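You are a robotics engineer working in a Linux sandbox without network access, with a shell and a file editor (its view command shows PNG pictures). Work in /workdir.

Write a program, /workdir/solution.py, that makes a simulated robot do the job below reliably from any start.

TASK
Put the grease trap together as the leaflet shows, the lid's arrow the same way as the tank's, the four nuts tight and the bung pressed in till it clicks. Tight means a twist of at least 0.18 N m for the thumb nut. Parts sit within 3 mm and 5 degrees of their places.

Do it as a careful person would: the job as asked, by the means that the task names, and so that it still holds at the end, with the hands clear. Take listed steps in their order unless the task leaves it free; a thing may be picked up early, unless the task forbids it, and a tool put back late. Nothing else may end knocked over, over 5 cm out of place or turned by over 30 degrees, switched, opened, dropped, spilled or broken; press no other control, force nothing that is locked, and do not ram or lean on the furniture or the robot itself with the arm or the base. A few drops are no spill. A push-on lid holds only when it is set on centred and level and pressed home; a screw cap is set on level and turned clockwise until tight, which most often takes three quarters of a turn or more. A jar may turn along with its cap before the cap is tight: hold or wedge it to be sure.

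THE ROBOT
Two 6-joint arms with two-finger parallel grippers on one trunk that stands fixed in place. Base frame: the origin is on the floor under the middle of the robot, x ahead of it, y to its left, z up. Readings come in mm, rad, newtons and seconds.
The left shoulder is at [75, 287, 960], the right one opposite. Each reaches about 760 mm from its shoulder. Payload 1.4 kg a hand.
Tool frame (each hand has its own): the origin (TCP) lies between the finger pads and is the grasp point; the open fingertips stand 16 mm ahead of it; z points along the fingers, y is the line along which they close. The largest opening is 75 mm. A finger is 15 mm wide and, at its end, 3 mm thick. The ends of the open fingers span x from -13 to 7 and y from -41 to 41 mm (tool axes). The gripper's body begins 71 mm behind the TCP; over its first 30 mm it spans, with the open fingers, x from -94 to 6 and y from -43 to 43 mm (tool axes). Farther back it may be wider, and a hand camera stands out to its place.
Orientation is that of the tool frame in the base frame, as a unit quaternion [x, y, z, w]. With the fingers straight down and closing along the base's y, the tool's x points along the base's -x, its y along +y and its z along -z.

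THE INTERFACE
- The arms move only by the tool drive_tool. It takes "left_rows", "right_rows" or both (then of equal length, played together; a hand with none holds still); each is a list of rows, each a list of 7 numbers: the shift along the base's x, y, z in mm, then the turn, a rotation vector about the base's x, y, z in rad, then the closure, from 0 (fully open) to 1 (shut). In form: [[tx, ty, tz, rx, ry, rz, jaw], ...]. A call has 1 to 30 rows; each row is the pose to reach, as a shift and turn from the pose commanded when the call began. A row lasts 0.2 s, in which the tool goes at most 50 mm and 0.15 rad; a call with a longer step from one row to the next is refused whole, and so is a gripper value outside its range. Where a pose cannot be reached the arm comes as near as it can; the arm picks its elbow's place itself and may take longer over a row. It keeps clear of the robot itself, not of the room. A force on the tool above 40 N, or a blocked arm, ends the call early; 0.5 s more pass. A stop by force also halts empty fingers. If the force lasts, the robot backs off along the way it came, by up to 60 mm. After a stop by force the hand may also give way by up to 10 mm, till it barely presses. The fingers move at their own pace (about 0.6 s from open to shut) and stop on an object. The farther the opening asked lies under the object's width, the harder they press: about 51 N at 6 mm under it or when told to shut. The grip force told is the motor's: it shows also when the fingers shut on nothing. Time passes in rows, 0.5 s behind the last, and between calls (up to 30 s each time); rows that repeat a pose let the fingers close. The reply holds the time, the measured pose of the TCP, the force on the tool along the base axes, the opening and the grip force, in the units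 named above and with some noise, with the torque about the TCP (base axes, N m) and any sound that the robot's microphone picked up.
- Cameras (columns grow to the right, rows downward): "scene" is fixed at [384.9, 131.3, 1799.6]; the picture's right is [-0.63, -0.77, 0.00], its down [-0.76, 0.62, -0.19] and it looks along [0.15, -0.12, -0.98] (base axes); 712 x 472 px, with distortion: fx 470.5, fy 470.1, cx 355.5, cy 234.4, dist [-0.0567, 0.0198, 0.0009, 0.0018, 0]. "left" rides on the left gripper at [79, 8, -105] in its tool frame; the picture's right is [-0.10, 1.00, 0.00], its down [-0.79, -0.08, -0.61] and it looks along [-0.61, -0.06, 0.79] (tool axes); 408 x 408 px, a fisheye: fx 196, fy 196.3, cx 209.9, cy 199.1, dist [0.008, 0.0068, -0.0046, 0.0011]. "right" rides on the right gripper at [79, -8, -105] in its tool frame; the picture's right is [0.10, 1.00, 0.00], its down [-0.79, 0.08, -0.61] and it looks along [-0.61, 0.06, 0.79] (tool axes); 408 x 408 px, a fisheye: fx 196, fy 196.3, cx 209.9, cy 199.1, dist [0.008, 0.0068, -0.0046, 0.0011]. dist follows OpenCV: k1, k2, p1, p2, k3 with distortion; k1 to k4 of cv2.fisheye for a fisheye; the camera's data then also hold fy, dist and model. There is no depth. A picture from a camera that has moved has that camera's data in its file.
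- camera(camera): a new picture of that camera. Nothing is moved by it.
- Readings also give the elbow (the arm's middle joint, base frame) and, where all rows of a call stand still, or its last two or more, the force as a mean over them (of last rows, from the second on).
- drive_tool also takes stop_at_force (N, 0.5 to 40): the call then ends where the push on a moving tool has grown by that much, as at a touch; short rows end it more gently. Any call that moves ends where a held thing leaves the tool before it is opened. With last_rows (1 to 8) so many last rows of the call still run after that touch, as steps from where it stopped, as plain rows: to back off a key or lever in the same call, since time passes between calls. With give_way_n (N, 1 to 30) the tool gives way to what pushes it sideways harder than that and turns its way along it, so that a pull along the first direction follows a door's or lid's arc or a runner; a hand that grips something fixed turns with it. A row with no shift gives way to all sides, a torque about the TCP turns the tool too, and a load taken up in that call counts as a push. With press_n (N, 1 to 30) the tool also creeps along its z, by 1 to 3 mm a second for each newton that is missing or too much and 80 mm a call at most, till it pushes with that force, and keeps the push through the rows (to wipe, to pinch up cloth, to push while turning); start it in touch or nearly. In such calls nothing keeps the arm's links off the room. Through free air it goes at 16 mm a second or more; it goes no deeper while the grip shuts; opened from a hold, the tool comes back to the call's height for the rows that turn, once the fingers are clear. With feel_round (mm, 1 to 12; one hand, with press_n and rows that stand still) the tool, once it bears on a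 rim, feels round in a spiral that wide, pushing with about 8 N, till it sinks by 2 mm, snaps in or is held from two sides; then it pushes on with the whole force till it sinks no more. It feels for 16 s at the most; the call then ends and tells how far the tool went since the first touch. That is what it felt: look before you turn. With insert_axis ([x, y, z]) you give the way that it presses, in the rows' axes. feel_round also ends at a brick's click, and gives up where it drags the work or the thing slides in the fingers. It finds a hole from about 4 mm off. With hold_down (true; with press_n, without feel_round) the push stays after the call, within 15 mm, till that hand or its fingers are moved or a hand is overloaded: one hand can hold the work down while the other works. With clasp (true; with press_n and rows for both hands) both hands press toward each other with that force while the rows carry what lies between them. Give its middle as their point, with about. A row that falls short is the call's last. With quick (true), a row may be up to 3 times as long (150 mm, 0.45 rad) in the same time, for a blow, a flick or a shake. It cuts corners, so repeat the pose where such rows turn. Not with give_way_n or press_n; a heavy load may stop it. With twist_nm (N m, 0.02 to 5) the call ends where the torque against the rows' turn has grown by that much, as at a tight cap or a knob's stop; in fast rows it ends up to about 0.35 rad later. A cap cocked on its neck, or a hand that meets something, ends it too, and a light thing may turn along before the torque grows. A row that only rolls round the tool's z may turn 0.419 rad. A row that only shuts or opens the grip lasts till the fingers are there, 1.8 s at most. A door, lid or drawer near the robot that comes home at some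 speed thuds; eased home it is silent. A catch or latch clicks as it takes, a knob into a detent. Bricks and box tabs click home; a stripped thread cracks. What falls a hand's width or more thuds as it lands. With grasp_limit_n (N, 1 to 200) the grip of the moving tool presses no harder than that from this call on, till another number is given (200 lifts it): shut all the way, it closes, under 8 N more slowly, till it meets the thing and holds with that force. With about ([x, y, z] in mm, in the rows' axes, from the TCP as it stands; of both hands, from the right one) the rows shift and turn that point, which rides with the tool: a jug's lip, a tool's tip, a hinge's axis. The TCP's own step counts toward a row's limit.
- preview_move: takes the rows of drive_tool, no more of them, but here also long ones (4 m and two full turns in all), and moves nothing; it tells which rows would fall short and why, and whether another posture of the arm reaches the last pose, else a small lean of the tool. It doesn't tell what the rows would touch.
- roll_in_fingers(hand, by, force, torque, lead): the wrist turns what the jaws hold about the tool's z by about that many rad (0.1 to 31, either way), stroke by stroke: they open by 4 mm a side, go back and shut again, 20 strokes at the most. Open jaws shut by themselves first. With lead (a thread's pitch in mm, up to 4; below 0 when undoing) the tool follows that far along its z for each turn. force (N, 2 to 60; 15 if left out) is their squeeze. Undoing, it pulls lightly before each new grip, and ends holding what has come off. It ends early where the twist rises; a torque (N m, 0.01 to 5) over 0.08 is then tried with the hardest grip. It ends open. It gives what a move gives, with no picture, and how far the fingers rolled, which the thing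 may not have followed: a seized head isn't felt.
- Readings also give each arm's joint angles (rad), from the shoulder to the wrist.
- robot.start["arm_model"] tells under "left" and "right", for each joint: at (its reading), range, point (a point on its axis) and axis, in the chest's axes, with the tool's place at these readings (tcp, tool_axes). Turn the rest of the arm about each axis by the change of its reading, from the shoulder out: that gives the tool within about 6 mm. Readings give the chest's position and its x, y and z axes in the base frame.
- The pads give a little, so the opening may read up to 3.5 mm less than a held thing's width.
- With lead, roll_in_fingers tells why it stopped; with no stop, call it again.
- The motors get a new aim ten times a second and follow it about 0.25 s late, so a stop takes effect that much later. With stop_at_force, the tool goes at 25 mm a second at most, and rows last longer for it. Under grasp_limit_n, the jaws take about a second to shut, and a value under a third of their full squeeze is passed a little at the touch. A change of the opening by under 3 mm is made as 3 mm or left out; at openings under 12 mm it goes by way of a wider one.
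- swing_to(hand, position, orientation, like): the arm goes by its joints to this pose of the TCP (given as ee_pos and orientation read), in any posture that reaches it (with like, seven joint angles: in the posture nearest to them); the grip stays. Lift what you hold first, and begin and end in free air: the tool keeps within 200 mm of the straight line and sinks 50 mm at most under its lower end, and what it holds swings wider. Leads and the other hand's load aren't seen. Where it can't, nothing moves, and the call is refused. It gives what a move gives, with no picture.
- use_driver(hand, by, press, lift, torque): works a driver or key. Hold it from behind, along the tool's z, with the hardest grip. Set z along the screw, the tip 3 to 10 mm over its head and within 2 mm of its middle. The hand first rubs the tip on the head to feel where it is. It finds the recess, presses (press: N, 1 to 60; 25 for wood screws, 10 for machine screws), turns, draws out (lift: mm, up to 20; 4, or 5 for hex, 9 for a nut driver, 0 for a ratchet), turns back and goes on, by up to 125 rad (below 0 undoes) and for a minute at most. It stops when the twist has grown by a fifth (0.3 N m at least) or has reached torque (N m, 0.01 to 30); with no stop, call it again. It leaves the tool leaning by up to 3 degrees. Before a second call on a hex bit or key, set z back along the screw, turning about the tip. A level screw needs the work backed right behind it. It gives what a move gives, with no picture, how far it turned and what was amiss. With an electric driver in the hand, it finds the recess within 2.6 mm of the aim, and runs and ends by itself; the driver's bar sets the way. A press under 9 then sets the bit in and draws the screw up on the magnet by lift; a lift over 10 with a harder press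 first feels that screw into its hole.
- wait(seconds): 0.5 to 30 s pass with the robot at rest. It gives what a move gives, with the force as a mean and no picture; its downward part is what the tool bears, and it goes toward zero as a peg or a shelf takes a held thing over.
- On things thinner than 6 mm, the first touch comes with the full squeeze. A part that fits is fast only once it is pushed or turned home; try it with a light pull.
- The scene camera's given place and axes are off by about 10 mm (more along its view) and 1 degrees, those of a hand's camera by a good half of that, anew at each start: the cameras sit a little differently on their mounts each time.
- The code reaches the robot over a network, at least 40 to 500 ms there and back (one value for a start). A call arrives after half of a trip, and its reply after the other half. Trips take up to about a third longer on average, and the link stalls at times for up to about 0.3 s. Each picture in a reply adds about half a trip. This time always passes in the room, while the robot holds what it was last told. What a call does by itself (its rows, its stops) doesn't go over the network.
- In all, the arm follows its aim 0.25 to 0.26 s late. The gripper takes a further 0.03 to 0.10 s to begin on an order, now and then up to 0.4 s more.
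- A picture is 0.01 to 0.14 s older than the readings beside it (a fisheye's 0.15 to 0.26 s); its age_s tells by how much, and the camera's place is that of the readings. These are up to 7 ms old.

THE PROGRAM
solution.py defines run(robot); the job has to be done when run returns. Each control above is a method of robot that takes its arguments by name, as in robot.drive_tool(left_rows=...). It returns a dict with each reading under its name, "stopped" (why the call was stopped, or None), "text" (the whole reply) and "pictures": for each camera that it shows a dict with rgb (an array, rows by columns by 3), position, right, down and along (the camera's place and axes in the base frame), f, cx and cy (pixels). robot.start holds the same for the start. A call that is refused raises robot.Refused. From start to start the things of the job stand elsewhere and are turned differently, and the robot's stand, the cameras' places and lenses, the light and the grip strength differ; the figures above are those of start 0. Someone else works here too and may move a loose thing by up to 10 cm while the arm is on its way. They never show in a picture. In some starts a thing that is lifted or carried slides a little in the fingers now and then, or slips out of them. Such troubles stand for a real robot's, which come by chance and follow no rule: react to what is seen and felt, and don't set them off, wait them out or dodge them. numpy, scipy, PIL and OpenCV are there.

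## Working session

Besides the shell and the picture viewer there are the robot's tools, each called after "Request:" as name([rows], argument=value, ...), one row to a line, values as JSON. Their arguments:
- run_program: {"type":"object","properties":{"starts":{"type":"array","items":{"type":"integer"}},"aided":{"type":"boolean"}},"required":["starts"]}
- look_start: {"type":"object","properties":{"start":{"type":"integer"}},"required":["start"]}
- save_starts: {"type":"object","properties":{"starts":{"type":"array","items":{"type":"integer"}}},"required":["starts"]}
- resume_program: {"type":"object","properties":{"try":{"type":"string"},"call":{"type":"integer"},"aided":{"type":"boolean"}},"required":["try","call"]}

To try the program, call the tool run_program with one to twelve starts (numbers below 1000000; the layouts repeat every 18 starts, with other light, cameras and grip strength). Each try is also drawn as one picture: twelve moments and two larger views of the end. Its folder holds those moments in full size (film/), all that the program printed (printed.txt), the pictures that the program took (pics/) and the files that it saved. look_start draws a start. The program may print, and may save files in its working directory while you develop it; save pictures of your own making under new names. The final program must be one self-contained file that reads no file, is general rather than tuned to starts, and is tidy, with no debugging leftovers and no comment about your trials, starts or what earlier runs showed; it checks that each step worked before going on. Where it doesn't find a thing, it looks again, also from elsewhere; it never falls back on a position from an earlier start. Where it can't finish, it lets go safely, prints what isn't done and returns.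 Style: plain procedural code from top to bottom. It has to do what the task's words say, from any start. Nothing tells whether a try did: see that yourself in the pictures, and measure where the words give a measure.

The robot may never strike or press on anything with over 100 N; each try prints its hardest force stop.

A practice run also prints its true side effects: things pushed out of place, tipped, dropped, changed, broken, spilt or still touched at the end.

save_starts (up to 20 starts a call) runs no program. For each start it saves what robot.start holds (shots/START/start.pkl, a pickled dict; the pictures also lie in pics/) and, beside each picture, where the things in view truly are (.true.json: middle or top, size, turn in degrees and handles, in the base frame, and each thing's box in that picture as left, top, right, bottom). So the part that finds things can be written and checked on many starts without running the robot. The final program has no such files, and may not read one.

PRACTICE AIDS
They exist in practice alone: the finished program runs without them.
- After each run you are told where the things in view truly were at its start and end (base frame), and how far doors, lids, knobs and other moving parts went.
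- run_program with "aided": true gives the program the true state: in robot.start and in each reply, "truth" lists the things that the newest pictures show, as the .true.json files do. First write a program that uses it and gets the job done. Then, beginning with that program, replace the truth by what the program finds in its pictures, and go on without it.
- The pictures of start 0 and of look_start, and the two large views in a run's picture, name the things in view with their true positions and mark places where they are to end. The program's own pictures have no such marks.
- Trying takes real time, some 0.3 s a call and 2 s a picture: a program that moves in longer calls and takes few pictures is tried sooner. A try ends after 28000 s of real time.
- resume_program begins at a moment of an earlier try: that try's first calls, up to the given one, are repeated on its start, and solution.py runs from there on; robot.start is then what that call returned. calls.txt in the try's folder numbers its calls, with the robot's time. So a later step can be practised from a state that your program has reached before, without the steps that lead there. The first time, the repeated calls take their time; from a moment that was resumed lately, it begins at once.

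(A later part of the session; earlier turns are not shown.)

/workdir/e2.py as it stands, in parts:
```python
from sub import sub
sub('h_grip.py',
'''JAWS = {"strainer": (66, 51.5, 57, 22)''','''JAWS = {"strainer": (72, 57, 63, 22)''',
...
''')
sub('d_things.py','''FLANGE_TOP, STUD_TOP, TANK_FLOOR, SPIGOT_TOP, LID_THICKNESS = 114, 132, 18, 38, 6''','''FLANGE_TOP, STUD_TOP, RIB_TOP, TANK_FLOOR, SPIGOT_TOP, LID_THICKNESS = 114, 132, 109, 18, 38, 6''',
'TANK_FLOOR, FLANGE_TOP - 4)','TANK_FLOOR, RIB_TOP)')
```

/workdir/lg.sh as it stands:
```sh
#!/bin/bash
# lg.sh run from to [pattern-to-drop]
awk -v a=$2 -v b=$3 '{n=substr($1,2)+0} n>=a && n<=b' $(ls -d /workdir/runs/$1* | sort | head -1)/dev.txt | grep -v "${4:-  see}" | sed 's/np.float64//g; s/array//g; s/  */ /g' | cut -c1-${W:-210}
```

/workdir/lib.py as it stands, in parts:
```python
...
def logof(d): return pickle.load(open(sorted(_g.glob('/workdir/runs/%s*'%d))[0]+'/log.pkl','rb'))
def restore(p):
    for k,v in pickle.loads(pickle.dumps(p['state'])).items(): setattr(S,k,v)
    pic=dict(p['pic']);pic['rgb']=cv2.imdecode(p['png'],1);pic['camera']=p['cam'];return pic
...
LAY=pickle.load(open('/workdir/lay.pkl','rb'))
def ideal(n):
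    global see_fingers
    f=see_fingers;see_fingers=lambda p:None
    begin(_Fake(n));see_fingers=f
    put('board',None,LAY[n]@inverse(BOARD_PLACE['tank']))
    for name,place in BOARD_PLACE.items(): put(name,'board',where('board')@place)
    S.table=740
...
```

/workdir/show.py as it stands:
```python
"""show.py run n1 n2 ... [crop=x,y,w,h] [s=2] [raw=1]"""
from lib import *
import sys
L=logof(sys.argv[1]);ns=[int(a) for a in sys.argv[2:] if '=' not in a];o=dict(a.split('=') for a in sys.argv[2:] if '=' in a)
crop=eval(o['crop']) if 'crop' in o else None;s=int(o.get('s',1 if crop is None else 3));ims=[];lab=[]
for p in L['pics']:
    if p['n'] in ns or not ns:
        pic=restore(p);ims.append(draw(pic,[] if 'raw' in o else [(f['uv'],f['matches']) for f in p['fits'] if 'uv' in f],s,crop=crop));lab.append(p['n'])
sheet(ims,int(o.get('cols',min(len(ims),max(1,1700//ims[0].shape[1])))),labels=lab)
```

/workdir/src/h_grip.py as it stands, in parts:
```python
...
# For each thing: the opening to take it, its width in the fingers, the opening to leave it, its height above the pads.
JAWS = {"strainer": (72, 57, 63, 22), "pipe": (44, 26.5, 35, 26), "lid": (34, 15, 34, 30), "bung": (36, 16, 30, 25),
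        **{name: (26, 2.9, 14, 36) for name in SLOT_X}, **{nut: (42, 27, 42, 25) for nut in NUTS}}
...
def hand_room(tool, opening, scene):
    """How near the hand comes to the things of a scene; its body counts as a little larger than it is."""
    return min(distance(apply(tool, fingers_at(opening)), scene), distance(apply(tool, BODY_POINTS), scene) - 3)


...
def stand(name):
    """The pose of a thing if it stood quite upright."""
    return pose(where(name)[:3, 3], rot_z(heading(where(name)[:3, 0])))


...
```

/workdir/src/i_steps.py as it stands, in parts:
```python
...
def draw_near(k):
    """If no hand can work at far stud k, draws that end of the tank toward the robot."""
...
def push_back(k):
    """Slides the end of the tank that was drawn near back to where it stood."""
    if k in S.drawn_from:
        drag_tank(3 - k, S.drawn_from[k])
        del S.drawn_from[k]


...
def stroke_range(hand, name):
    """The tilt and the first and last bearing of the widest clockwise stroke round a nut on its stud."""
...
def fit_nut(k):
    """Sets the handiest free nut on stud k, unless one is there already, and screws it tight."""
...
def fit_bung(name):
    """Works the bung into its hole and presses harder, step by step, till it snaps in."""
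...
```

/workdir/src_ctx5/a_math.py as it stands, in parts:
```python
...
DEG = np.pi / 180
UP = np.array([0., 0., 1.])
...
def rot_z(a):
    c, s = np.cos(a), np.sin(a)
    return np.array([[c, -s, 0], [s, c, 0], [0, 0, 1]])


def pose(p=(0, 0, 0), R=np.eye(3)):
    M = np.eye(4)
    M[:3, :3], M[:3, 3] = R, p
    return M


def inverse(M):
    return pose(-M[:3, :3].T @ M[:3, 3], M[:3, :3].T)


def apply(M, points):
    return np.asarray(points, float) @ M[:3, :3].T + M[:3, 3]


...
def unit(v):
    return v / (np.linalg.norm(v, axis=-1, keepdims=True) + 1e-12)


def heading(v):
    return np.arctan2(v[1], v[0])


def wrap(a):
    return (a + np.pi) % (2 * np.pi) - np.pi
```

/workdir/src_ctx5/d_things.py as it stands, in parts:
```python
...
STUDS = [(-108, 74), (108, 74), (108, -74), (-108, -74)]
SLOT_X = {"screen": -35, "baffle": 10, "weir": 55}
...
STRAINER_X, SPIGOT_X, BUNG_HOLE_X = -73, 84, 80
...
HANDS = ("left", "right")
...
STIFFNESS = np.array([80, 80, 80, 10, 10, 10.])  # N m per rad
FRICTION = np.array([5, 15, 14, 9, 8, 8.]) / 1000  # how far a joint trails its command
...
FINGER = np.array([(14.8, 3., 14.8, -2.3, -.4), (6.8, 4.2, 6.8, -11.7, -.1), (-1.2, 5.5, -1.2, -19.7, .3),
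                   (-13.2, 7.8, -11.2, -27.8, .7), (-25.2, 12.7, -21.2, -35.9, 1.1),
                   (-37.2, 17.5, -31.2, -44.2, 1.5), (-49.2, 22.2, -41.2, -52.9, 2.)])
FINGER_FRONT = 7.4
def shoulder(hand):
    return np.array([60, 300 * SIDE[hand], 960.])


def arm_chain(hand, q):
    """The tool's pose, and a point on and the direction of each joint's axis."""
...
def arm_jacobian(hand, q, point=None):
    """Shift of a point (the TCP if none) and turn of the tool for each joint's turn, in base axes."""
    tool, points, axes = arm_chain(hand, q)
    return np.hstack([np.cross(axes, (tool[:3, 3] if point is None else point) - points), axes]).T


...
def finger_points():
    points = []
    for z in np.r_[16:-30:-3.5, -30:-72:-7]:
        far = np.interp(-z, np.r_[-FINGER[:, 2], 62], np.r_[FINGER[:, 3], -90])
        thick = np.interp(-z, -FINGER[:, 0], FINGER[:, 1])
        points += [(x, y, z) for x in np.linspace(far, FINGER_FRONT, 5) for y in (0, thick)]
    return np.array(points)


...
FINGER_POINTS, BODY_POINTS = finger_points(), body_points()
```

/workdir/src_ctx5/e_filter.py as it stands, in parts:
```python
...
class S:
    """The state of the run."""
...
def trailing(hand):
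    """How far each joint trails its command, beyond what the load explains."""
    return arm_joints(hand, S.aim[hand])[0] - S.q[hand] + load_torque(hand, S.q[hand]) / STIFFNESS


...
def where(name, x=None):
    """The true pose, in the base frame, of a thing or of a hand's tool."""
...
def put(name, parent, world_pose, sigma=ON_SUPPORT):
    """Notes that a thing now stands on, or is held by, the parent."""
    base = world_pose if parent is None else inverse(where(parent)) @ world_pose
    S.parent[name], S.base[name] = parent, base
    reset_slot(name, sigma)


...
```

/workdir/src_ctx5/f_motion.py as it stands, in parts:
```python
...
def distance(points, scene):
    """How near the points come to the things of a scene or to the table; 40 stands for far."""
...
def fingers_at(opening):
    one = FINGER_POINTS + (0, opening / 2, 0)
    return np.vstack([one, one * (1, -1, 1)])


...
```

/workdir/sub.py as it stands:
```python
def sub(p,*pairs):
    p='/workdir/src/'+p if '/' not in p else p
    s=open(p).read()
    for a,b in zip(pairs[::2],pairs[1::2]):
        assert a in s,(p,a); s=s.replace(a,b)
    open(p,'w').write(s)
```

View /workdir/v/a.png

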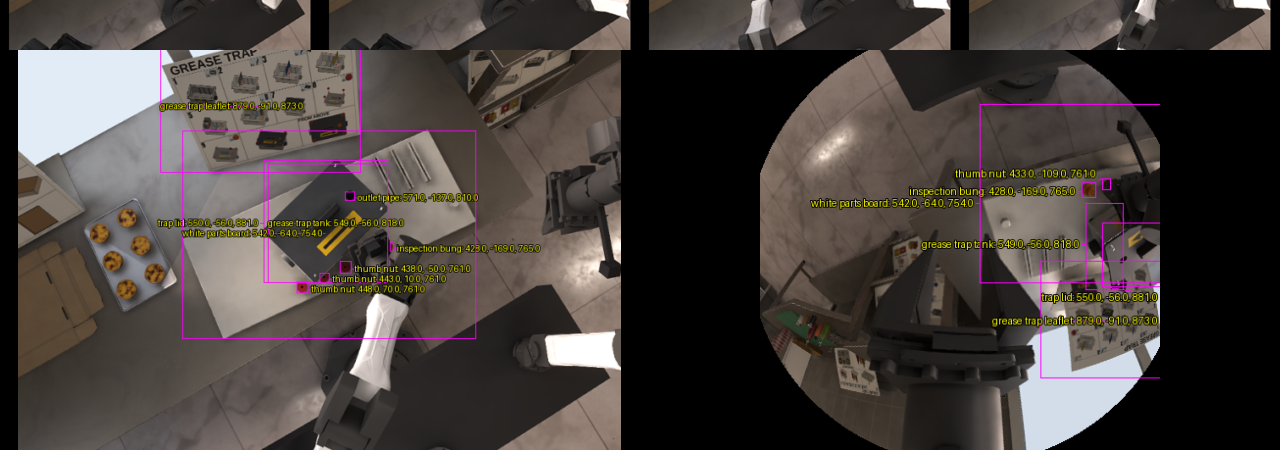

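```bash
cd /workdir && cat > s23.py <<'E'
from lib import *
L=logof('034_start6')
np.set_printoptions(precision=1,suppress=True)
for n in (353,358,363):
    p=[p for p in L['pics'] if p['n']==n][0];restore(p)
    T=where('left');K=where('tank');to=inverse(T)@K
    print(n,'tool in tank',(inverse(K)@T)[:3,3],(inverse(K)@T)[:3,:3].round(2).tolist())
    if n==363:
        for x in range(-80,61,10): print(x,apply(to,(x,-86,120)))
E
python3 s23.py
```

```text
353 tool in tank [  21.1 -130.5   27. ] [[-0.26, -0.94, 0.23], [-0.71, 0.35, 0.61], [-0.66, -0.01, -0.76]]
358 tool in tank [  23.5 -129.6   26.6] [[-0.24, -0.94, 0.24], [-0.7, 0.34, 0.63], [-0.67, -0.01, -0.74]]
363 tool in tank [  23.9 -129.    26.8] [[-0.24, -0.94, 0.24], [-0.7, 0.34, 0.63], [-0.67, -0.02, -0.74]]
-80 [-68.2 110.8 -66.3]
-70 [-70.6 101.4 -63.9]
-60 [-72.9  92.  -61.5]
-50 [-75.3  82.5 -59.2]
-40 [-77.7  73.1 -56.8]
-30 [-80.1  63.7 -54.4]
-20 [-82.5  54.3 -52. ]
-10 [-84.8  44.9 -49.7]
0 [-87.2  35.4 -47.3]
10 [-89.6  26.  -44.9]
20 [-92.   16.6 -42.6]
30 [-94.4   7.2 -40.2]
40 [-96.7  -2.2 -37.8]
50 [-99.1 -11.6 -35.4]
60 [-101.5  -21.1  -33.1]
```

```bash
cd /workdir && cat > s23.py <<'E'
from lib import *
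L=logof('034_start6')
np.set_printoptions(precision=1,suppress=True)
for n in (353,358,363,377,382,387):
    p=[p for p in L['pics'] if p['n']==n][0];restore(p)
    T=where('left');K=where('tank');to=inverse(T)@K
    lag=trailing('left');J=arm_jacobian('left',S.q['left']);J[:3]/=1000
    R=arm_chain('left',S.q['left'])[0][:3,:3]
    for f in (0,1):
        tau=(lag-f*np.clip(lag,-FRICTION,FRICTION))*STIFFNESS
        w=-np.linalg.solve(J.T,tau);F,M=R.T@w[:3],R.T@w[3:]
        r=np.cross(F,M)/(F@F)*1000;u=unit(F)
        print(n,f,'F',F,'r',r,'at z=-48',r+u*(-48-r[2])/u[2],'pitch %.0f'%(M@F/(F@F)*1000))
E
python3 s23.py; python3 show.py 034_start6 351 353 363 371 raw=1 cols=4
```

```text
353 0 F [  4.9  13.4 -10.5] r [ -95.7  -85.1 -152.1] at z=-48 [-143.8 -217.   -48. ] pitch -21
353 1 F [ 0.5  3.2 -3.5] r [ -80.2  -99.  -101. ] at z=-48 [ -87.2 -147.4  -48. ] pitch -20
358 0 F [-1.5  1.5 -8.3] r [-73.7 -36.5   6.8] at z=-48 [-83.6 -26.6 -48. ] pitch -21
358 1 F [ 1.3  5.1 -7.4] r [-121.1  -99.8  -89.6] at z=-48 [-128.3 -128.5  -48. ] pitch -36
363 0 F [-3.8 -2.7 -6.3] r [-16.2  77.1 -23.3] at z=-48 [-31.1  66.6 -48. ] pitch 3
363 1 F [-1.   0.9 -5.3] r [-94.2 -42.3  11.5] at z=-48 [-105.8  -32.7  -48. ] pitch -39
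377 0 F [  5.3  13.8 -12.7] r [-100.4  -77.2 -125.5] at z=-48 [-132.8 -161.2  -48. ] pitch -18
377 1 F [ 1.1  3.8 -6.3] r [-89.8 -50.1 -46.8] at z=-48 [-89.6 -49.3 -48. ] pitch -10
382 0 F [ -1.4   1.5 -11.9] r [-19.5  34.3   6.7] at z=-48 [-26.1  41.3 -48. ] pitch 18
382 1 F [  1.6   6.1 -10.4] r [-86.4 -55.  -45.7] at z=-48 [-86.  -53.7 -48. ] pitch -12
387 0 F [ -1.7   0.8 -11.5] r [-17.1  47.    5.7] at z=-48 [-24.9  50.7 -48. ] pitch 15
387 1 F [  1.4   5.3 -10. ] r [-87.9 -51.2 -39.1] at z=-48 [-86.7 -46.5 -48. ] pitch -16
```

View /workdir/v/a.png

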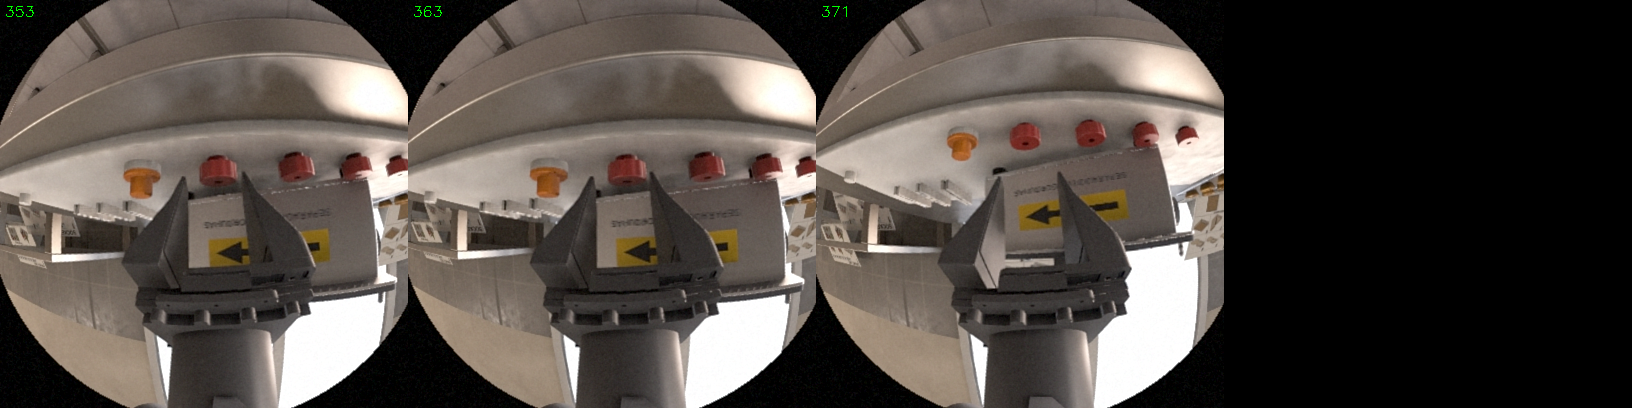

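```bash
cd /workdir && cat s22.py; cat sub.py; python3 - <<'E'
from lib import *
for n in range(18):
    K=LAY[n];print(n,K[:2,3].round(),round(heading(K[:3,0])/DEG),[[round(np.linalg.norm((apply(K,(*s,0))-shoulder(h))[:2])) for s in STUDS] for h in HANDS])
E
```

```text
exec(open("lib.py").read())
import time
def checkpoint(*a): pass
np.set_printoptions(precision=0,suppress=True,linewidth=200)
class Stop(Exception): pass
def close_in(hand,name,grip,opening,hover):
    T=where(name)@grip;print('     reach',round(reach_margin(hand,T)),round(reach_margin(hand,raised(T,hover))),'room %.1f'%hand_room(T,opening,obstacles(name)),'t=%.1f'%(time.time()-t0));raise Stop
def draw_near(k): pass
def use(h): pass
for n in (14,2,10,17,1,4,8,11,6):
    ideal(n);S.oriented=list(HANDS);print('start',n)
    for f,a,goal in [(fit_plate,p,pose((SLOT_X[p],0,18))) for p in SLOT_X]:
        t0=time.time()
        try: f(a)
        except Stop: pass
        put(a,'tank',where('tank')@goal)
def sub(p,*pairs):
    p='/workdir/src/'+p if '/' not in p else p
    s=open(p).read()
    for a,b in zip(pairs[::2],pairs[1::2]):
        assert a in s,(p,a); s=s.replace(a,b)
    open(p,'w').write(s)
0 [565. -80.] -93 [[646, 755, 644, 513], [668, 583, 441, 548]]
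1 [463. 373.] -46 [[431, 533, 428, 292], [888, 837, 690, 751]]
2 [470. 382.] -41 [[431, 544, 445, 296], [892, 858, 710, 751]]
3 [480. 370.] -51 [[456, 546, 435, 313], [899, 835, 690, 766]]
4 [446. 362.] -46 [[411, 515, 413, 272], [871, 818, 671, 735]]
5 [561. -44.] -90 [[622, 731, 622, 488], [681, 594, 452, 561]]
6 [584. -67.] -95 [[663, 760, 643, 525], [693, 600, 460, 576]]
7 [451. 395.] -43 [[425, 526, 421, 286], [899, 853, 706, 761]]
8 [491. 412.] -50 [[483, 562, 444, 339], [940, 877, 732, 807]]
9 [569. -61.] -93 [[642, 746, 633, 506], [681, 591, 450, 563]]
10 [462. 369.] -41 [[418, 535, 439, 285], [877, 843, 695, 736]]
11 [445. -15.] -87 [[497, 626, 531, 371], [602, 499, 361, 495]]
12 [466. 373.] -50 [[443, 533, 423, 300], [894, 831, 685, 761]]
13 [452. 374.] -43 [[416, 524, 424, 279], [880, 837, 689, 742]]
14 [472. 393.] -37 [[429, 550, 455, 298], [897, 876, 728, 753]]
15 [451. 365.] -46 [[417, 521, 418, 278], [876, 823, 676, 740]]
16 [489. 391.] -48 [[467, 560, 448, 325], [918, 863, 717, 782]]
17 [450. 365.] -42 [[407, 522, 425, 273], [870, 830, 683, 730]]
```

```bash
cd /workdir && cp -r src src_ctx6 && python3 - <<'E'
from sub import sub
sub('d_things.py',"""        far = np.interp(-z, np.r_[-FINGER[:, 2], 62], np.r_[FINGER[:, 3], -90])
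""","""        far = np.interp(-z, np.r_[-FINGER[:4, 2], 46], np.r_[FINGER[:4, 3], -92])
""","for z in np.r_[16:-30:-3.5, -30:-72:-7]:","for z in np.r_[16:-47:-3.5, -53:-72:-9]:","np.linspace(far, FINGER_FRONT, 5)","np.linspace(far, FINGER_FRONT, 5 + int(-far / 30))")
sub('h_grip.py','''    """How near the hand comes to the things of a scene; its body counts as a little larger than it is."""
    return min(distance(apply(tool, fingers_at(opening)), scene), distance(apply(tool, BODY_POINTS), scene) - 3)
''','''    """How near the hand comes to the things of a scene; the parts that its camera cannot watch need more room."""
    fingers = fingers_at(opening)
    unseen = distance(apply(tool, np.vstack([BODY_POINTS, fingers[fingers[:, 0] < -45]])), scene)
    return min(distance(apply(tool, fingers), scene), unseen - 3, unseen / 2.5)
''')
E
cat > s24.py <<'E'
exec(open("lib.py").read())
import time,sys
exec(open('src/h_grip.py').read());exec(open('src/i_steps.py').read())
def checkpoint(*a): pass
np.set_printoptions(precision=0,suppress=True,linewidth=200)
class Stop(Exception): pass
_log=log;LAST=[None]
def log(*a):
    if a[0]=='plan': LAST[0]=a
    elif a[0]!='far': _log('   ',*a)
def close_in(hand,name,grip,opening,hover):
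    a=LAST[0];T=stand(name)@grip;K=inverse(where('tank'))@T
    print('  %-8s %5.1f %-5s tilt %2.0f bearing %4.0f'%(name,a[2],hand,a[6],wrap(heading(K[:3,0])+np.pi)/DEG),a[5],'take',a[8],a[9],'short',a[11],'leave',a[13],a[14]);S.last=hand,name;raise Stop
def drag_tank(k,goal):
    at=apply(where('tank'),(*STUDS[k],0));
    for _ in range(20):
        at=apply(where('tank'),(*STUDS[k],0));shift=(goal-at)*(1,1,0)*.3;arm=np.cross(UP,at-where('tank')[:3,3]);slide=np.linalg.solve(np.eye(3)+np.outer(arm,arm)/100**2,shift)
        put('tank','board',pose(where('tank')[:3,3]+slide,rot_z(arm@slide/100**2)@where('tank')[:3,:3]))
    M=inverse(where('board'))@where('tank');print('  tank',M[:2,3],round(heading(M[:3,0])/DEG))
def use(h): pass
what=sys.argv[2] if len(sys.argv)>2 else 'all'
for n in eval(sys.argv[1]):
    ideal(n);S.oriented=list(HANDS);S.setbacks=0;print('start',n);draw_near(0)
    for f,a,goal in [(fit_plate,p,pose((SLOT_X[p],0,18))) for p in SLOT_X]+[(fit_strainer,'strainer',pose((STRAINER_X,0,18),rot_z(90*DEG))),(fit_pipe,'pipe',pose((84,0,18))),(fit_lid,'lid',pose((0,0,114)))]:
        try: f(a) if what=='all' or a in what else 0
        except Stop: pass
        put(a,'tank',where('tank')@goal)
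    if what=='all' or 'nut' in what:
      for k in range(4):
        try: fit_nut(k)
        except Stop: pass
        put(S.last[1],'tank',where('tank')@pose((*STUDS[k],125)))
        try: stroke_range(*S.last)
        except Trouble as t: print(t)
        if k<2: push_back(k)
      try: fit_bung('bung')
      except Stop: pass
E
time python3 s24.py 6,14,11
```

```text
start 6
  tank [-8.  1.] 18
  screen    25.4 right tilt 36 bearing   72 [ 0.  0. 69.] take 99 14.1 short 0 leave [65, 28] 13.6
  baffle    25.3 right tilt 32 bearing   72 [ 0.  0. 71.] take 73 12.2 short 0 leave [61, 22] 13.8
  weir      24.6 right tilt 28 bearing   72 [ 0.  0. 51.] take 66 10.0 short 0 leave [57, 22] 7.4
  strainer  -4.0 right tilt 40 bearing  162 [ 0. -0. 86.] take 73 16.0 short 20 leave [63, 24] -1.5
  pipe       4.1 right tilt 50 bearing   72 [-0.  0. 72.] take 85 16.0 short 0 leave [86, 51] 3.0
  lid       13.6 left  tilt 50 bearing   72 [ 0.  0. 16.] take 171 8.0 short 0 leave [29, 20] 10.9
  nut 4     -0.9 left  tilt 45 bearing   87 [ 0.  0. 11.] take 42 2.6 short 0 leave [66, 58] 8.2
    stroke 40.00 45.00 -45.00
  tank [-1. 43.] 1
  nut 2      8.2 right tilt 40 bearing  134 [ 0.  0. 11.] take 157 3.1 short 0 leave [24, 16] 8.1
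    stroke 40.00 30.00 -30.00
  nut 1     10.0 right tilt 20 bearing  149 [ 0.  0. 10.] take 27 2.9 short 0 leave [67, 56] 7.9
    stroke 10.00 70.00 -70.00
  nut 3      9.0 right tilt 40 bearing  134 [ 0.  0. 11.] take 178 3.1 short 0 leave [49, 40] 8.1
    stroke 40.00 45.00 -45.00
  bung       9.2 right tilt 35 bearing  104 [ 0.  0. 20.] take 140 7.0 short 0 leave [61, 50] 3.5
start 14
  screen   -33.1 left  tilt 76 bearing  100 [ -3. -50.  75.] take 5 2.5 short 26 leave [50, 79] -0.5
  baffle    16.4 left  tilt 40 bearing   92 [-3.  0. 71.] take 21 6.6 short 0 leave [168, 121] 13.8
  weir     -14.1 left  tilt 52 bearing   93 [ -2. -30.  57.] take 11 4.0 short 28 leave [141, 141] -0.9
  strainer  -0.3 left  tilt 25 bearing    0 [ 0.  0. 86.] take 37 11.9 short 20 leave [167, 107] -1.4
  pipe       8.3 left  tilt 40 bearing   15 [ 0. -0. 66.] take 12 16.0 short 0 leave [120, 79] 4.3
  lid       18.0 left  tilt  0 bearing   90 [ 0.  0. 16.] take 180 10.0 short 0 leave [39, 19] 14.0
  nut 4     10.7 left  tilt  0 bearing    0 [0. 0. 9.] take 109 2.8 short 0 leave [41, 23] 7.8
    stroke 10.00 70.00 -70.00
  nut 3      9.2 left  tilt 40 bearing   30 [ 0.  0. 11.] take 47 3.1 short 0 leave [74, 65] 8.1
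    stroke 40.00 60.00 -60.00
  nut 2     10.3 left  tilt 10 bearing    0 [ 0.  0. 10.] take 129 2.8 short 0 leave [32, 22] 7.8
    stroke 10.00 70.00 -70.00
  nut 1     11.4 left  tilt  0 bearing    0 [0. 0. 9.] take 117 2.8 short 0 leave [87, 68] 7.8
    stroke 10.00 70.00 -70.00
  bung      11.4 left  tilt 15 bearing   15 [-0. -0. 19.] take 114 4.9 short 0 leave [33, 21] 3.3
start 11
  screen    25.3 right tilt 28 bearing   90 [ 0.  0. 69.] take 162 16.0 short 0 leave [69, 28] 12.2
  baffle    25.0 right tilt 20 bearing   90 [ 0.  0. 71.] take 120 12.7 short 0 leave [66, 24] 10.2
  weir      25.2 right tilt 16 bearing   90 [ 0.  0. 51.] take 114 16.0 short 0 leave [80, 41] 4.1
  strainer  -4.0 right tilt 35 bearing -180 [ 0.  0. 86.] take 72 16.0 short 20 leave [61, 19] -1.1
  pipe      16.9 right tilt 10 bearing   75 [ 0.  0. 60.] take 160 16.0 short 0 leave [68, 21] 7.1
  lid       15.3 left  tilt 25 bearing   90 [ 0.  0. 16.] take 127 8.3 short 0 leave [37, 25] 12.3
  nut 4      9.6 left  tilt 20 bearing    0 [ 0.  0. 10.] take 110 2.9 short 0 leave [35, 25] 7.9
    stroke 20.00 70.00 -70.00
  nut 1     10.3 right tilt 20 bearing  150 [ 0.  0. 10.] take 100 2.9 short 0 leave [34, 24] 7.9
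    stroke 20.00 70.00 -70.00
  nut 2     11.5 right tilt  0 bearing -180 [0. 0. 9.] take 70 2.8 short 0 leave [65, 47] 7.8
    stroke 10.00 70.00 -70.00
  nut 3     11.5 left  tilt  0 bearing    0 [0. 0. 9.] take 86 2.8 short 0 leave [61, 42] 7.8
    stroke 10.00 70.00 -70.00
  bung      11.9 right tilt  0 bearing -180 [ 0.  0. 17.] take 173 6.8 short 0 leave [42, 22] 3.3
real	1m42.925s
user	1m42.372s
sys	0m0.671s
```

```bash
cd /workdir && ./lg.sh 034_start6 199 249 "  see" | cut -c1-170; echo; ./lg.sh 034_start1 117 150 "  see" | cut -c1-170
```

```text
[199] truth weir [55.1 0.8 18. ] yaw 0.00 tilt 0 | belief [55.4 -0. 19. ] yaw -0.3 tilt 0.3
[199] left True [0.2 1. 0.3]
[199] == done weir t=337 real=205
[199] plan strainer -3.32 right lean 0.0 [ 0. -0. 86.5] 40.00 take reach/room 67 37 short 20 leave reach/room [69, 29] -1.50
[201] crept 2.05
[205] truth strainer [ 182.1 -151.3 0. ] yaw 70.00 tilt 0 | belief [ 180. -152.9 -0.6] yaw -20.2 tilt 0.4
[207] closing in [ 0.6 1.8 2.8 -0.3 0. 0.2] F [ 1. -0.9 1. ] T [-3. -1. 0.] open 72.10 grip 0.00 lag [ 1.8 11.2 6.8 -3.3 -2.5 0.9]
[209] closing in [ 0.3 0.5 1.5 -0.2 -0. 0.2] F [-1.3 0.9 -1.2] T [ 3. -1. 0.] open 72.10 grip 0.10 lag [ -5. -17.5 -7.7 2. -1.9 -7.6]
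[209] closed in [ 0.3 0.5 1.5 -0.2 -0. 0.2]
[209] == round strainer t=351 real=212
[210] shut F [-2.4 1.5 0.3] T [ 5. -3. 0.] open 57.00 grip 50.70 lag [ -4.8 -16.7 -1.9 -2.2 -1.5 -4.2]
[211] lifted 0.00 22.78 [ 1.9 -0. 2.6 -0.1 0.3 -0. ] F [ 0.3 0.2 -3.5] T [ 6. -4. -2.] open 57.00 grip 49.80 lag [ -1.8 -19.2 -16.8 18.2 0.4 -3.8]
[213] load strainer (219 0.79 52.6 [-0.1 0.1 0.2 0. -0.1 0. ]) (211 0.79 54.0 [-0.2 0.1 0. -0. -0.1 0. ])
[213] truth strainer [ 188.8 -153.1 33. ] yaw 70.00 tilt 0 | belief [ 186.9 -154.9 33.9] yaw 159.6 tilt 0.4
[213] == took strainer t=357 real=215
[216] load strainer (220 0.81 50.9 [-0.1 -0.1 0.4 0.1 -0.3 0. ]) (222 0.80 52.7 [-0. -0.1 0.7 0.1 -0.6 0. ])
[216] truth strainer [-71.9 -5.6 132. ] yaw 1.00 tilt 1 | belief [-72. -4.7 133.6] yaw 89.9 tilt 1.5
[218] load strainer (220 0.83 52.1 [-0.2 0. 0.4 0.2 -0.3 0.1]) (224 0.82 53.1 [-0.2 0.1 0.6 0.2 -0.4 0.1])
[218] truth strainer [-72.6 -4.4 114. ] yaw 1.00 tilt 1 | belief [-71.9 -1.9 115.5] yaw 90.1 tilt 1.2
[223] load strainer (224 0.80 49.2 [-0.1 -0.1 0.4 0.1 -0.3 0. ]) (218 0.80 51.9 [-0. -0.1 0.7 0.1 -0.6 -0. ])
[223] truth strainer [-72.3 0.7 124. ] yaw 1.00 tilt 0 | belief [-72.2 1.9 124.1] yaw 89.8 tilt 0.2
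[226] load strainer (223 0.80 48.5 [-0.1 -0.1 0.4 0.1 -0.4 0. ]) (226 0.81 51.4 [-0. -0.1 0.6 0.1 -0.6 0. ])
[226] truth strainer [-72.8 -1.2 122. ] yaw 1.00 tilt 1 | belief [-72.7 0.1 122.6] yaw 89.9 tilt 0.5
[228] load strainer (173 0.80 38.3 [-0.5 -0.1 0.5 0.1 -0.3 -0. ]) (174 0.81 42.2 [-0.4 -0.1 0.7 0.1 -0.5 -0. ])
[228] truth strainer [-71.4 -3.7 75. ] yaw 1.00 tilt 1 | belief [-71.2 -1.9 75.9] yaw 89.9 tilt 1.0
[230] load strainer (136 0.77 23.3 [-0.6 0. 0.5 0.2 -0.3 -0. ]) (148 0.81 30.5 [ 2.9 -0.3 2.5 0. -2.7 -0.1])
[230] SLID
[230] truth strainer [-70.4 -3.9 36. ] yaw 1.00 tilt 1 | belief [-71.3 -1.6 38.9] yaw 90.0 tilt 2.1
[235] load strainer (152 0.79 26.7 [ 0.6 -0.3 0.4 -0.1 -0.7 -0.1]) (172 0.79 38.0 [ 2.6 -0.3 0.7 -0.1 -1.5 -0.1])
[235] SLID
[235] truth strainer [-72.3 -3.4 36. ] yaw 1.00 tilt 1 | belief [-72. 0.3 39.7] yaw 90.3 tilt 2.7
[240] load strainer (177 0.78 25.9 [ 0.4 -0.2 0.7 -0.1 -0.9 -0.1]) (175 0.80 39.9 [ 1.1 -0.3 0.9 -0.1 -1.2 -0.1])
[240] SLID
[240] truth strainer [-72.1 -2.4 36. ] yaw 1.00 tilt 2 | belief [-72.4 0.4 40.3] yaw 90.0 tilt 2.7
[245] load strainer (176 0.81 14.3 [-1.5 -0. -2. -0. 1.1 -0. ]) (175 0.83 43.6 [-3. -0. -2.1 -0. 1.6 -0. ])
[245] SLID
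[245] truth strainer [-72.1 -2.4 35. ] yaw 1.00 tilt 2 | belief [-72.5 -1.6 37.3] yaw 90.2 tilt 0.6
[245] 22 F [ 0.6 0.6 -1.1] T [-3. -3. -7.] open 57.00 grip 50.20 lag [ -2.7 10.2 -8.7 24.6 -18.8 -6.5]
[249] truth strainer [-72.1 -2.4 18. ] yaw 1.00 tilt 0 | belief [-72.7 -1.5 19.4] yaw 91.0 tilt 0.2
[249] left True [1.5 1.4 0.2]
[249] == done strainer t=404 real=245
[249] plan pipe 1.95 right lean 0.0 [ 0. 0. 72.] 50.00 take reach/room 73 37 short 0 leave reach/room [93, 57] 2.30

[117] truth weir [55.1 1. 18. ] yaw 0.00 tilt 0 | belief [55.2 -0.1 20.2] yaw -0.1 tilt 0.2
[117] left True [0.1 2.2 0.2]
[117] == done weir t=196 real=114
[117] plan strainer 4.02 left lean 0.0 [ 0. 0. 86.5] 15.00 take reach/room 32 37 short 20 leave reach/room [143, 73] -1.40
[121] truth strainer [ 215.6 -116.5 0. ] yaw 90.00 tilt 0 | belief [ 215.5 -116.7 -0. ] yaw 0.8 tilt 0.3
[123] closing in [ 1.2 0.5 0. 0.2 -0.1 0. ] F [ 2.9 -0.3 1.1] T [ 0. 4. -3.] open 72.00 grip 0.00 lag [ 7.2 14.1 8. -5.7 8.9 8.4]
[126] closing in [-0.7 0.2 -1.3 -0.1 -0.2 0.1] F [ 4.4 -1.3 -0.2] T [-1. 4. 4.] open 72.00 grip 0.10 lag [ 5.2 -15.4 0.7 -4.6 5.7 -5.5]
[126] closed in [-0.7 0.2 -1.3 -0.1 -0.2 0.1]
[126] == round strainer t=207 real=120
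[127] shut F [ 0.2 1.1 -0.4] T [-4. 4. 2.] open 51.50 grip 51.70 lag [ 4.7 -15.2 0.7 -4. 5.3 -1.2]
[127] TROUBLE strainer the strainer is not in the fingers
[127] == trouble strainer t=209 real=120
[129] plan strainer 4.06 left lean 0.0 [ 0. 0. 86.5] 15.00 take reach/room 32 37 short 20 leave reach/room [142, 72] -1.40
[134] truth strainer [ 214.9 -115.8 0. ] yaw 90.00 tilt 0 | belief [ 215.2 -116.8 -0.2] yaw 0.7 tilt 0.3
[136] closing in [ 1.1 -0.5 0.7 0.1 0.1 -0.3] F [0.8 1.1 1.5] T [ 0. 4. -2.] open 71.50 grip 0.00 lag [ 5. 14.2 7.1 -5.4 4.5 2.6]
[136] closed in [ 1.1 -0.5 0.7 0.1 0.1 -0.3]
[136] == round strainer t=220 real=125
[137] shut F [ 3.8 -0.7 4.3] T [-2. 16. -4.] open 57.10 grip 51.60 lag [ 4.5 15.6 1.2 2.5 2.8 2.8]
[138] lifted 0.00 19.64 [ 3.8 -0.1 5.5 0.4 0.7 -0.2] F [-0.2 1.2 -3.1] T [-6. -3. 1.] open 57.10 grip 52.10 lag [ 0.1 -24.1 -17.6 8.4 2.9 0.2]
[139] lifted 1.50 28.52 [-1.8 1. -2.1 -0.2 -0.1 0.1] F [ 5.1 -1. -2.6] T [-5. 4. -2.] open 57.10 grip 52.20 lag [ 3.1 -26. -1.3 -4.6 3.7 1.9]
[141] load strainer (279 0.70 29.6 [0. 0.1 0.1 0. 0.1 0. ]) (279 0.71 30.9 [0. 0.2 0.1 0. 0.1 0. ])
[141] truth strainer [ 212.8 -117.9 35. ] yaw 90.00 tilt 1 | belief [ 212.9 -117.6 35.9] yaw 0.6 tilt 0.7
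[141] == took strainer t=227 real=129
[144] TROUBLE strainer the strainer has left the fingers
[144] == trouble strainer t=234 real=132
[145] !! heard: thud
[148] guess strainer [354.6 458.8 753. ] 42.93 89 0.65 12.90
[148] guess strainer [512.6 578.8 741. ] 33.96 84 0.51 1.89
[148] guess strainer [508.6 490.8 741. ] 128.14 21 0.52 0.85
[148] guess strainer [354.6 500.8 753. ] 132.63 114 0.50 5.37
[148] guess strainer [542.6 494.8 741. ] -42.28 31 0.49 0.24
[150] guess strainer [344.9 494.8 753. ] 38.41 137 0.62 12.70
[150] guess strainer [304.9 522.8 753. ] 51.86 124 0.56 0.84
[150] guess strainer [274.9 426.8 753. ] 42.89 109 0.60 11.72
[150] guess strainer [294.9 400.8 753. ] 101.19 128 0.43 -4.04
[150] guess strainer [280.9 382.8 753. ] 132.59 136 0.46 0.16
```

```bash
cd /workdir && python3 - <<'E'
from lib import *
L=logof('034_start6');print([p['n'] for p in L['pics'] if 199<p['n']<250])
E
```

```text
[201, 203, 205, 207, 209, 213, 215, 216, 218, 223, 226, 228, 230, 235, 240, 245, 249]
```

```bash
cd /workdir && python3 show.py 034_start6 226 230 249 crop=90,40,240,240 s=2 cols=3 && cp v/a.png v/b.png && python3 show.py 034_start6 226 230 249 crop=90,40,240,240 s=2 cols=3 raw=1 && python3 -c "
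import cv2,numpy as np
cv2.imwrite('v/a.png',np.vstack([cv2.imread('v/b.png'),cv2.imread('v/a.png')]))"; ./lg.sh 034_start6 224 249 "  load" | grep see | cut -c1-100
```

```text
[226] see right tank True 312 0.86 [-0.3 0.3 0. 0. 0. 0.1]
[228] see right tank True 473 0.83 [ 0.5 0.2 0.6 0.1 0. -0.1]
[230] see right tank True 572 0.85 [-0.8 -0.5 0. 0. 0. -0. ]
[235] see right tank True 570 0.85 [ 0.4 0. 0.1 0. -0. 0. ]
[240] see right tank True 572 0.85 [-0.3 -0.1 0. 0. -0. 0. ]
[245] see right tank True 526 0.84 [-0.5 0. 0.2 0. 0. 0. ]
[249] see right tank True 524 0.84 [ 0.7 1. -0. 0. -0.1 0.1]
[249] see right strainer True 98 0.85 [-1.6 -0.1 1.4 0.2 -0. 1. ]
[249] see right right True 119 0.84 [-0. -0. -0. 0. -0. 0.]
```

View /workdir/v/a.png

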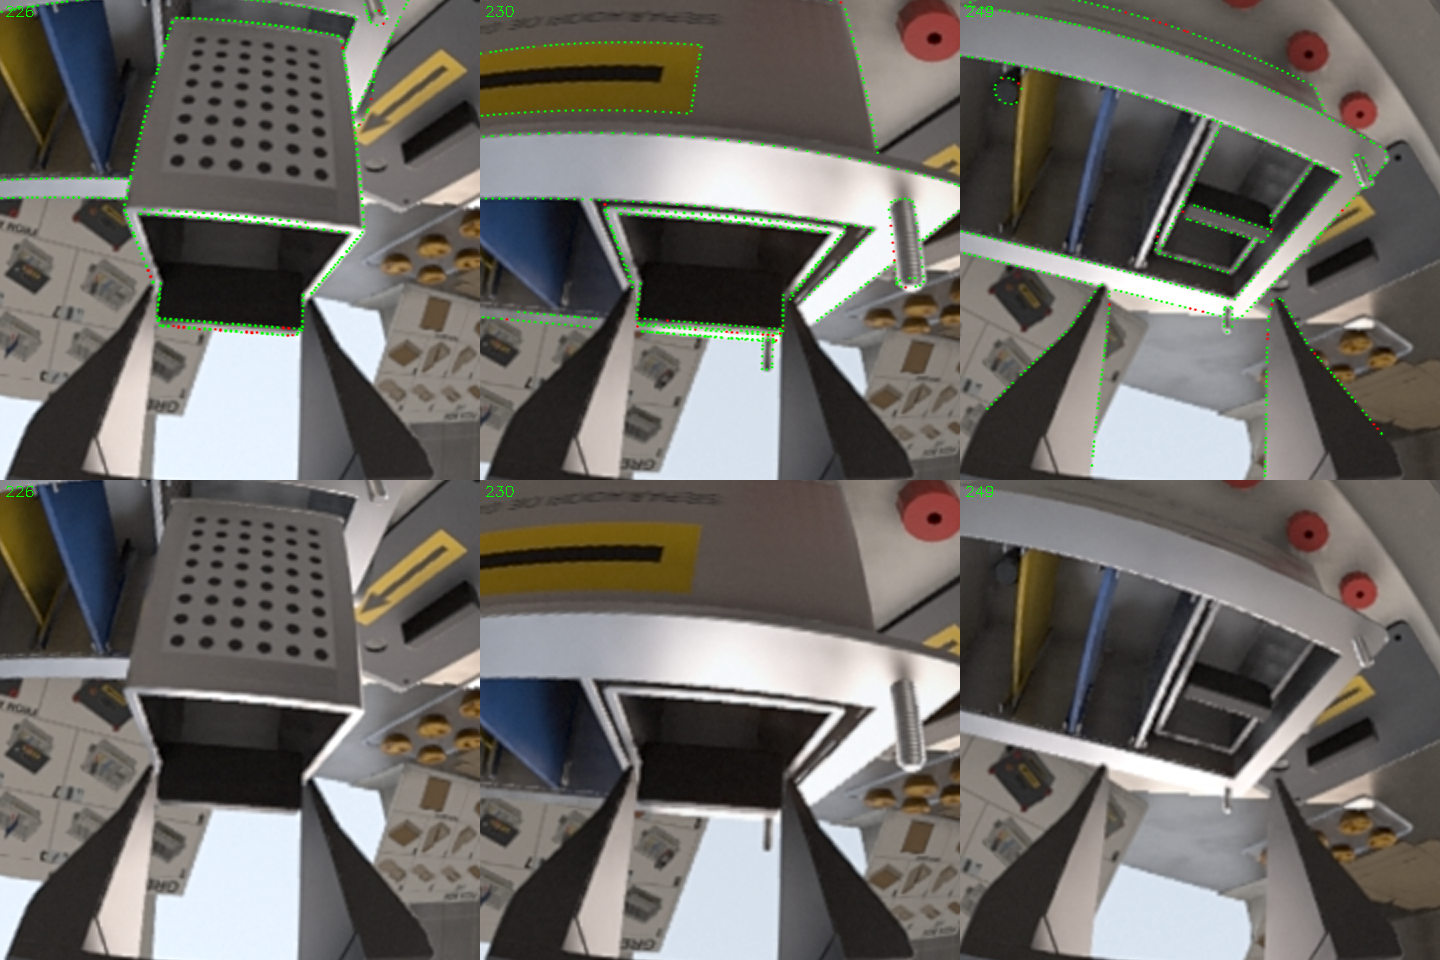

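```bash
cd /workdir && ./lg.sh 034_start6 84 90 "xxx" | cut -c1-150;  python3 show.py 034_start6 90 crop=110,60,200,200 s=4 && cp v/a.png v/b.png && python3 show.py 034_start6 90 crop=110,60,200,200 s=4 raw=1 && python3 -c "
import cv2,numpy as np
cv2.imwrite('v/a.png',np.hstack([cv2.imread('v/b.png'),cv2.imread('v/a.png')]))"
```

```text
[84] see right tank True 653 0.88 [-0.6 -0.1 -0.7 -0. 0.1 0. ]
[84] truth screen [-34.5 -1.1 85. ] yaw 1.00 tilt 0 | belief [-34.4 1.2 85.5] yaw 0.1 tilt 0.8
[84] in slot [ 0.7 -58.2 66.7 0.6 61.8 68.3] F [0.1 1.1 0.6] T [-3. 1. -4.] open 2.40 grip 49.90 lag [ -5. 22.7 -4.3 11. -10.2 -3.6]
[86] see right tank True 640 0.85 [ 0.1 -0.7 0.4 -0. -0. -0.1]
[86] truth screen [-35.2 0.1 18. ] yaw 1.00 tilt 1 | belief [-34.9 2. 18.9] yaw 0.1 tilt 1.0
[86] down 0 0 [2.7 0.9 0. ] F [4. 2.3 2.2] T [-14. 24. -2.] open 2.40 grip 50.20 lag [-2.7 19.5 5.6 -3.7 -4.9 -3.9]
[90] see right tank True 467 0.86 [-1.9 -0.4 -0.3 -0.1 0.1 0.2]
[90] see right screen True 72 0.87 [-0.1 0. 6.1 0.4 -0.1 -0. ]
[90] truth screen [-35.2 0.1 18. ] yaw 1.00 tilt 0 | belief [-35.2 -0.2 24.1] yaw -0.0 tilt 0.4
[90] left True [0.1 6.1 0.4]
[90] TROUBLE screen the screen does not sit in its place
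[90] == trouble screen t=148 real=91
```

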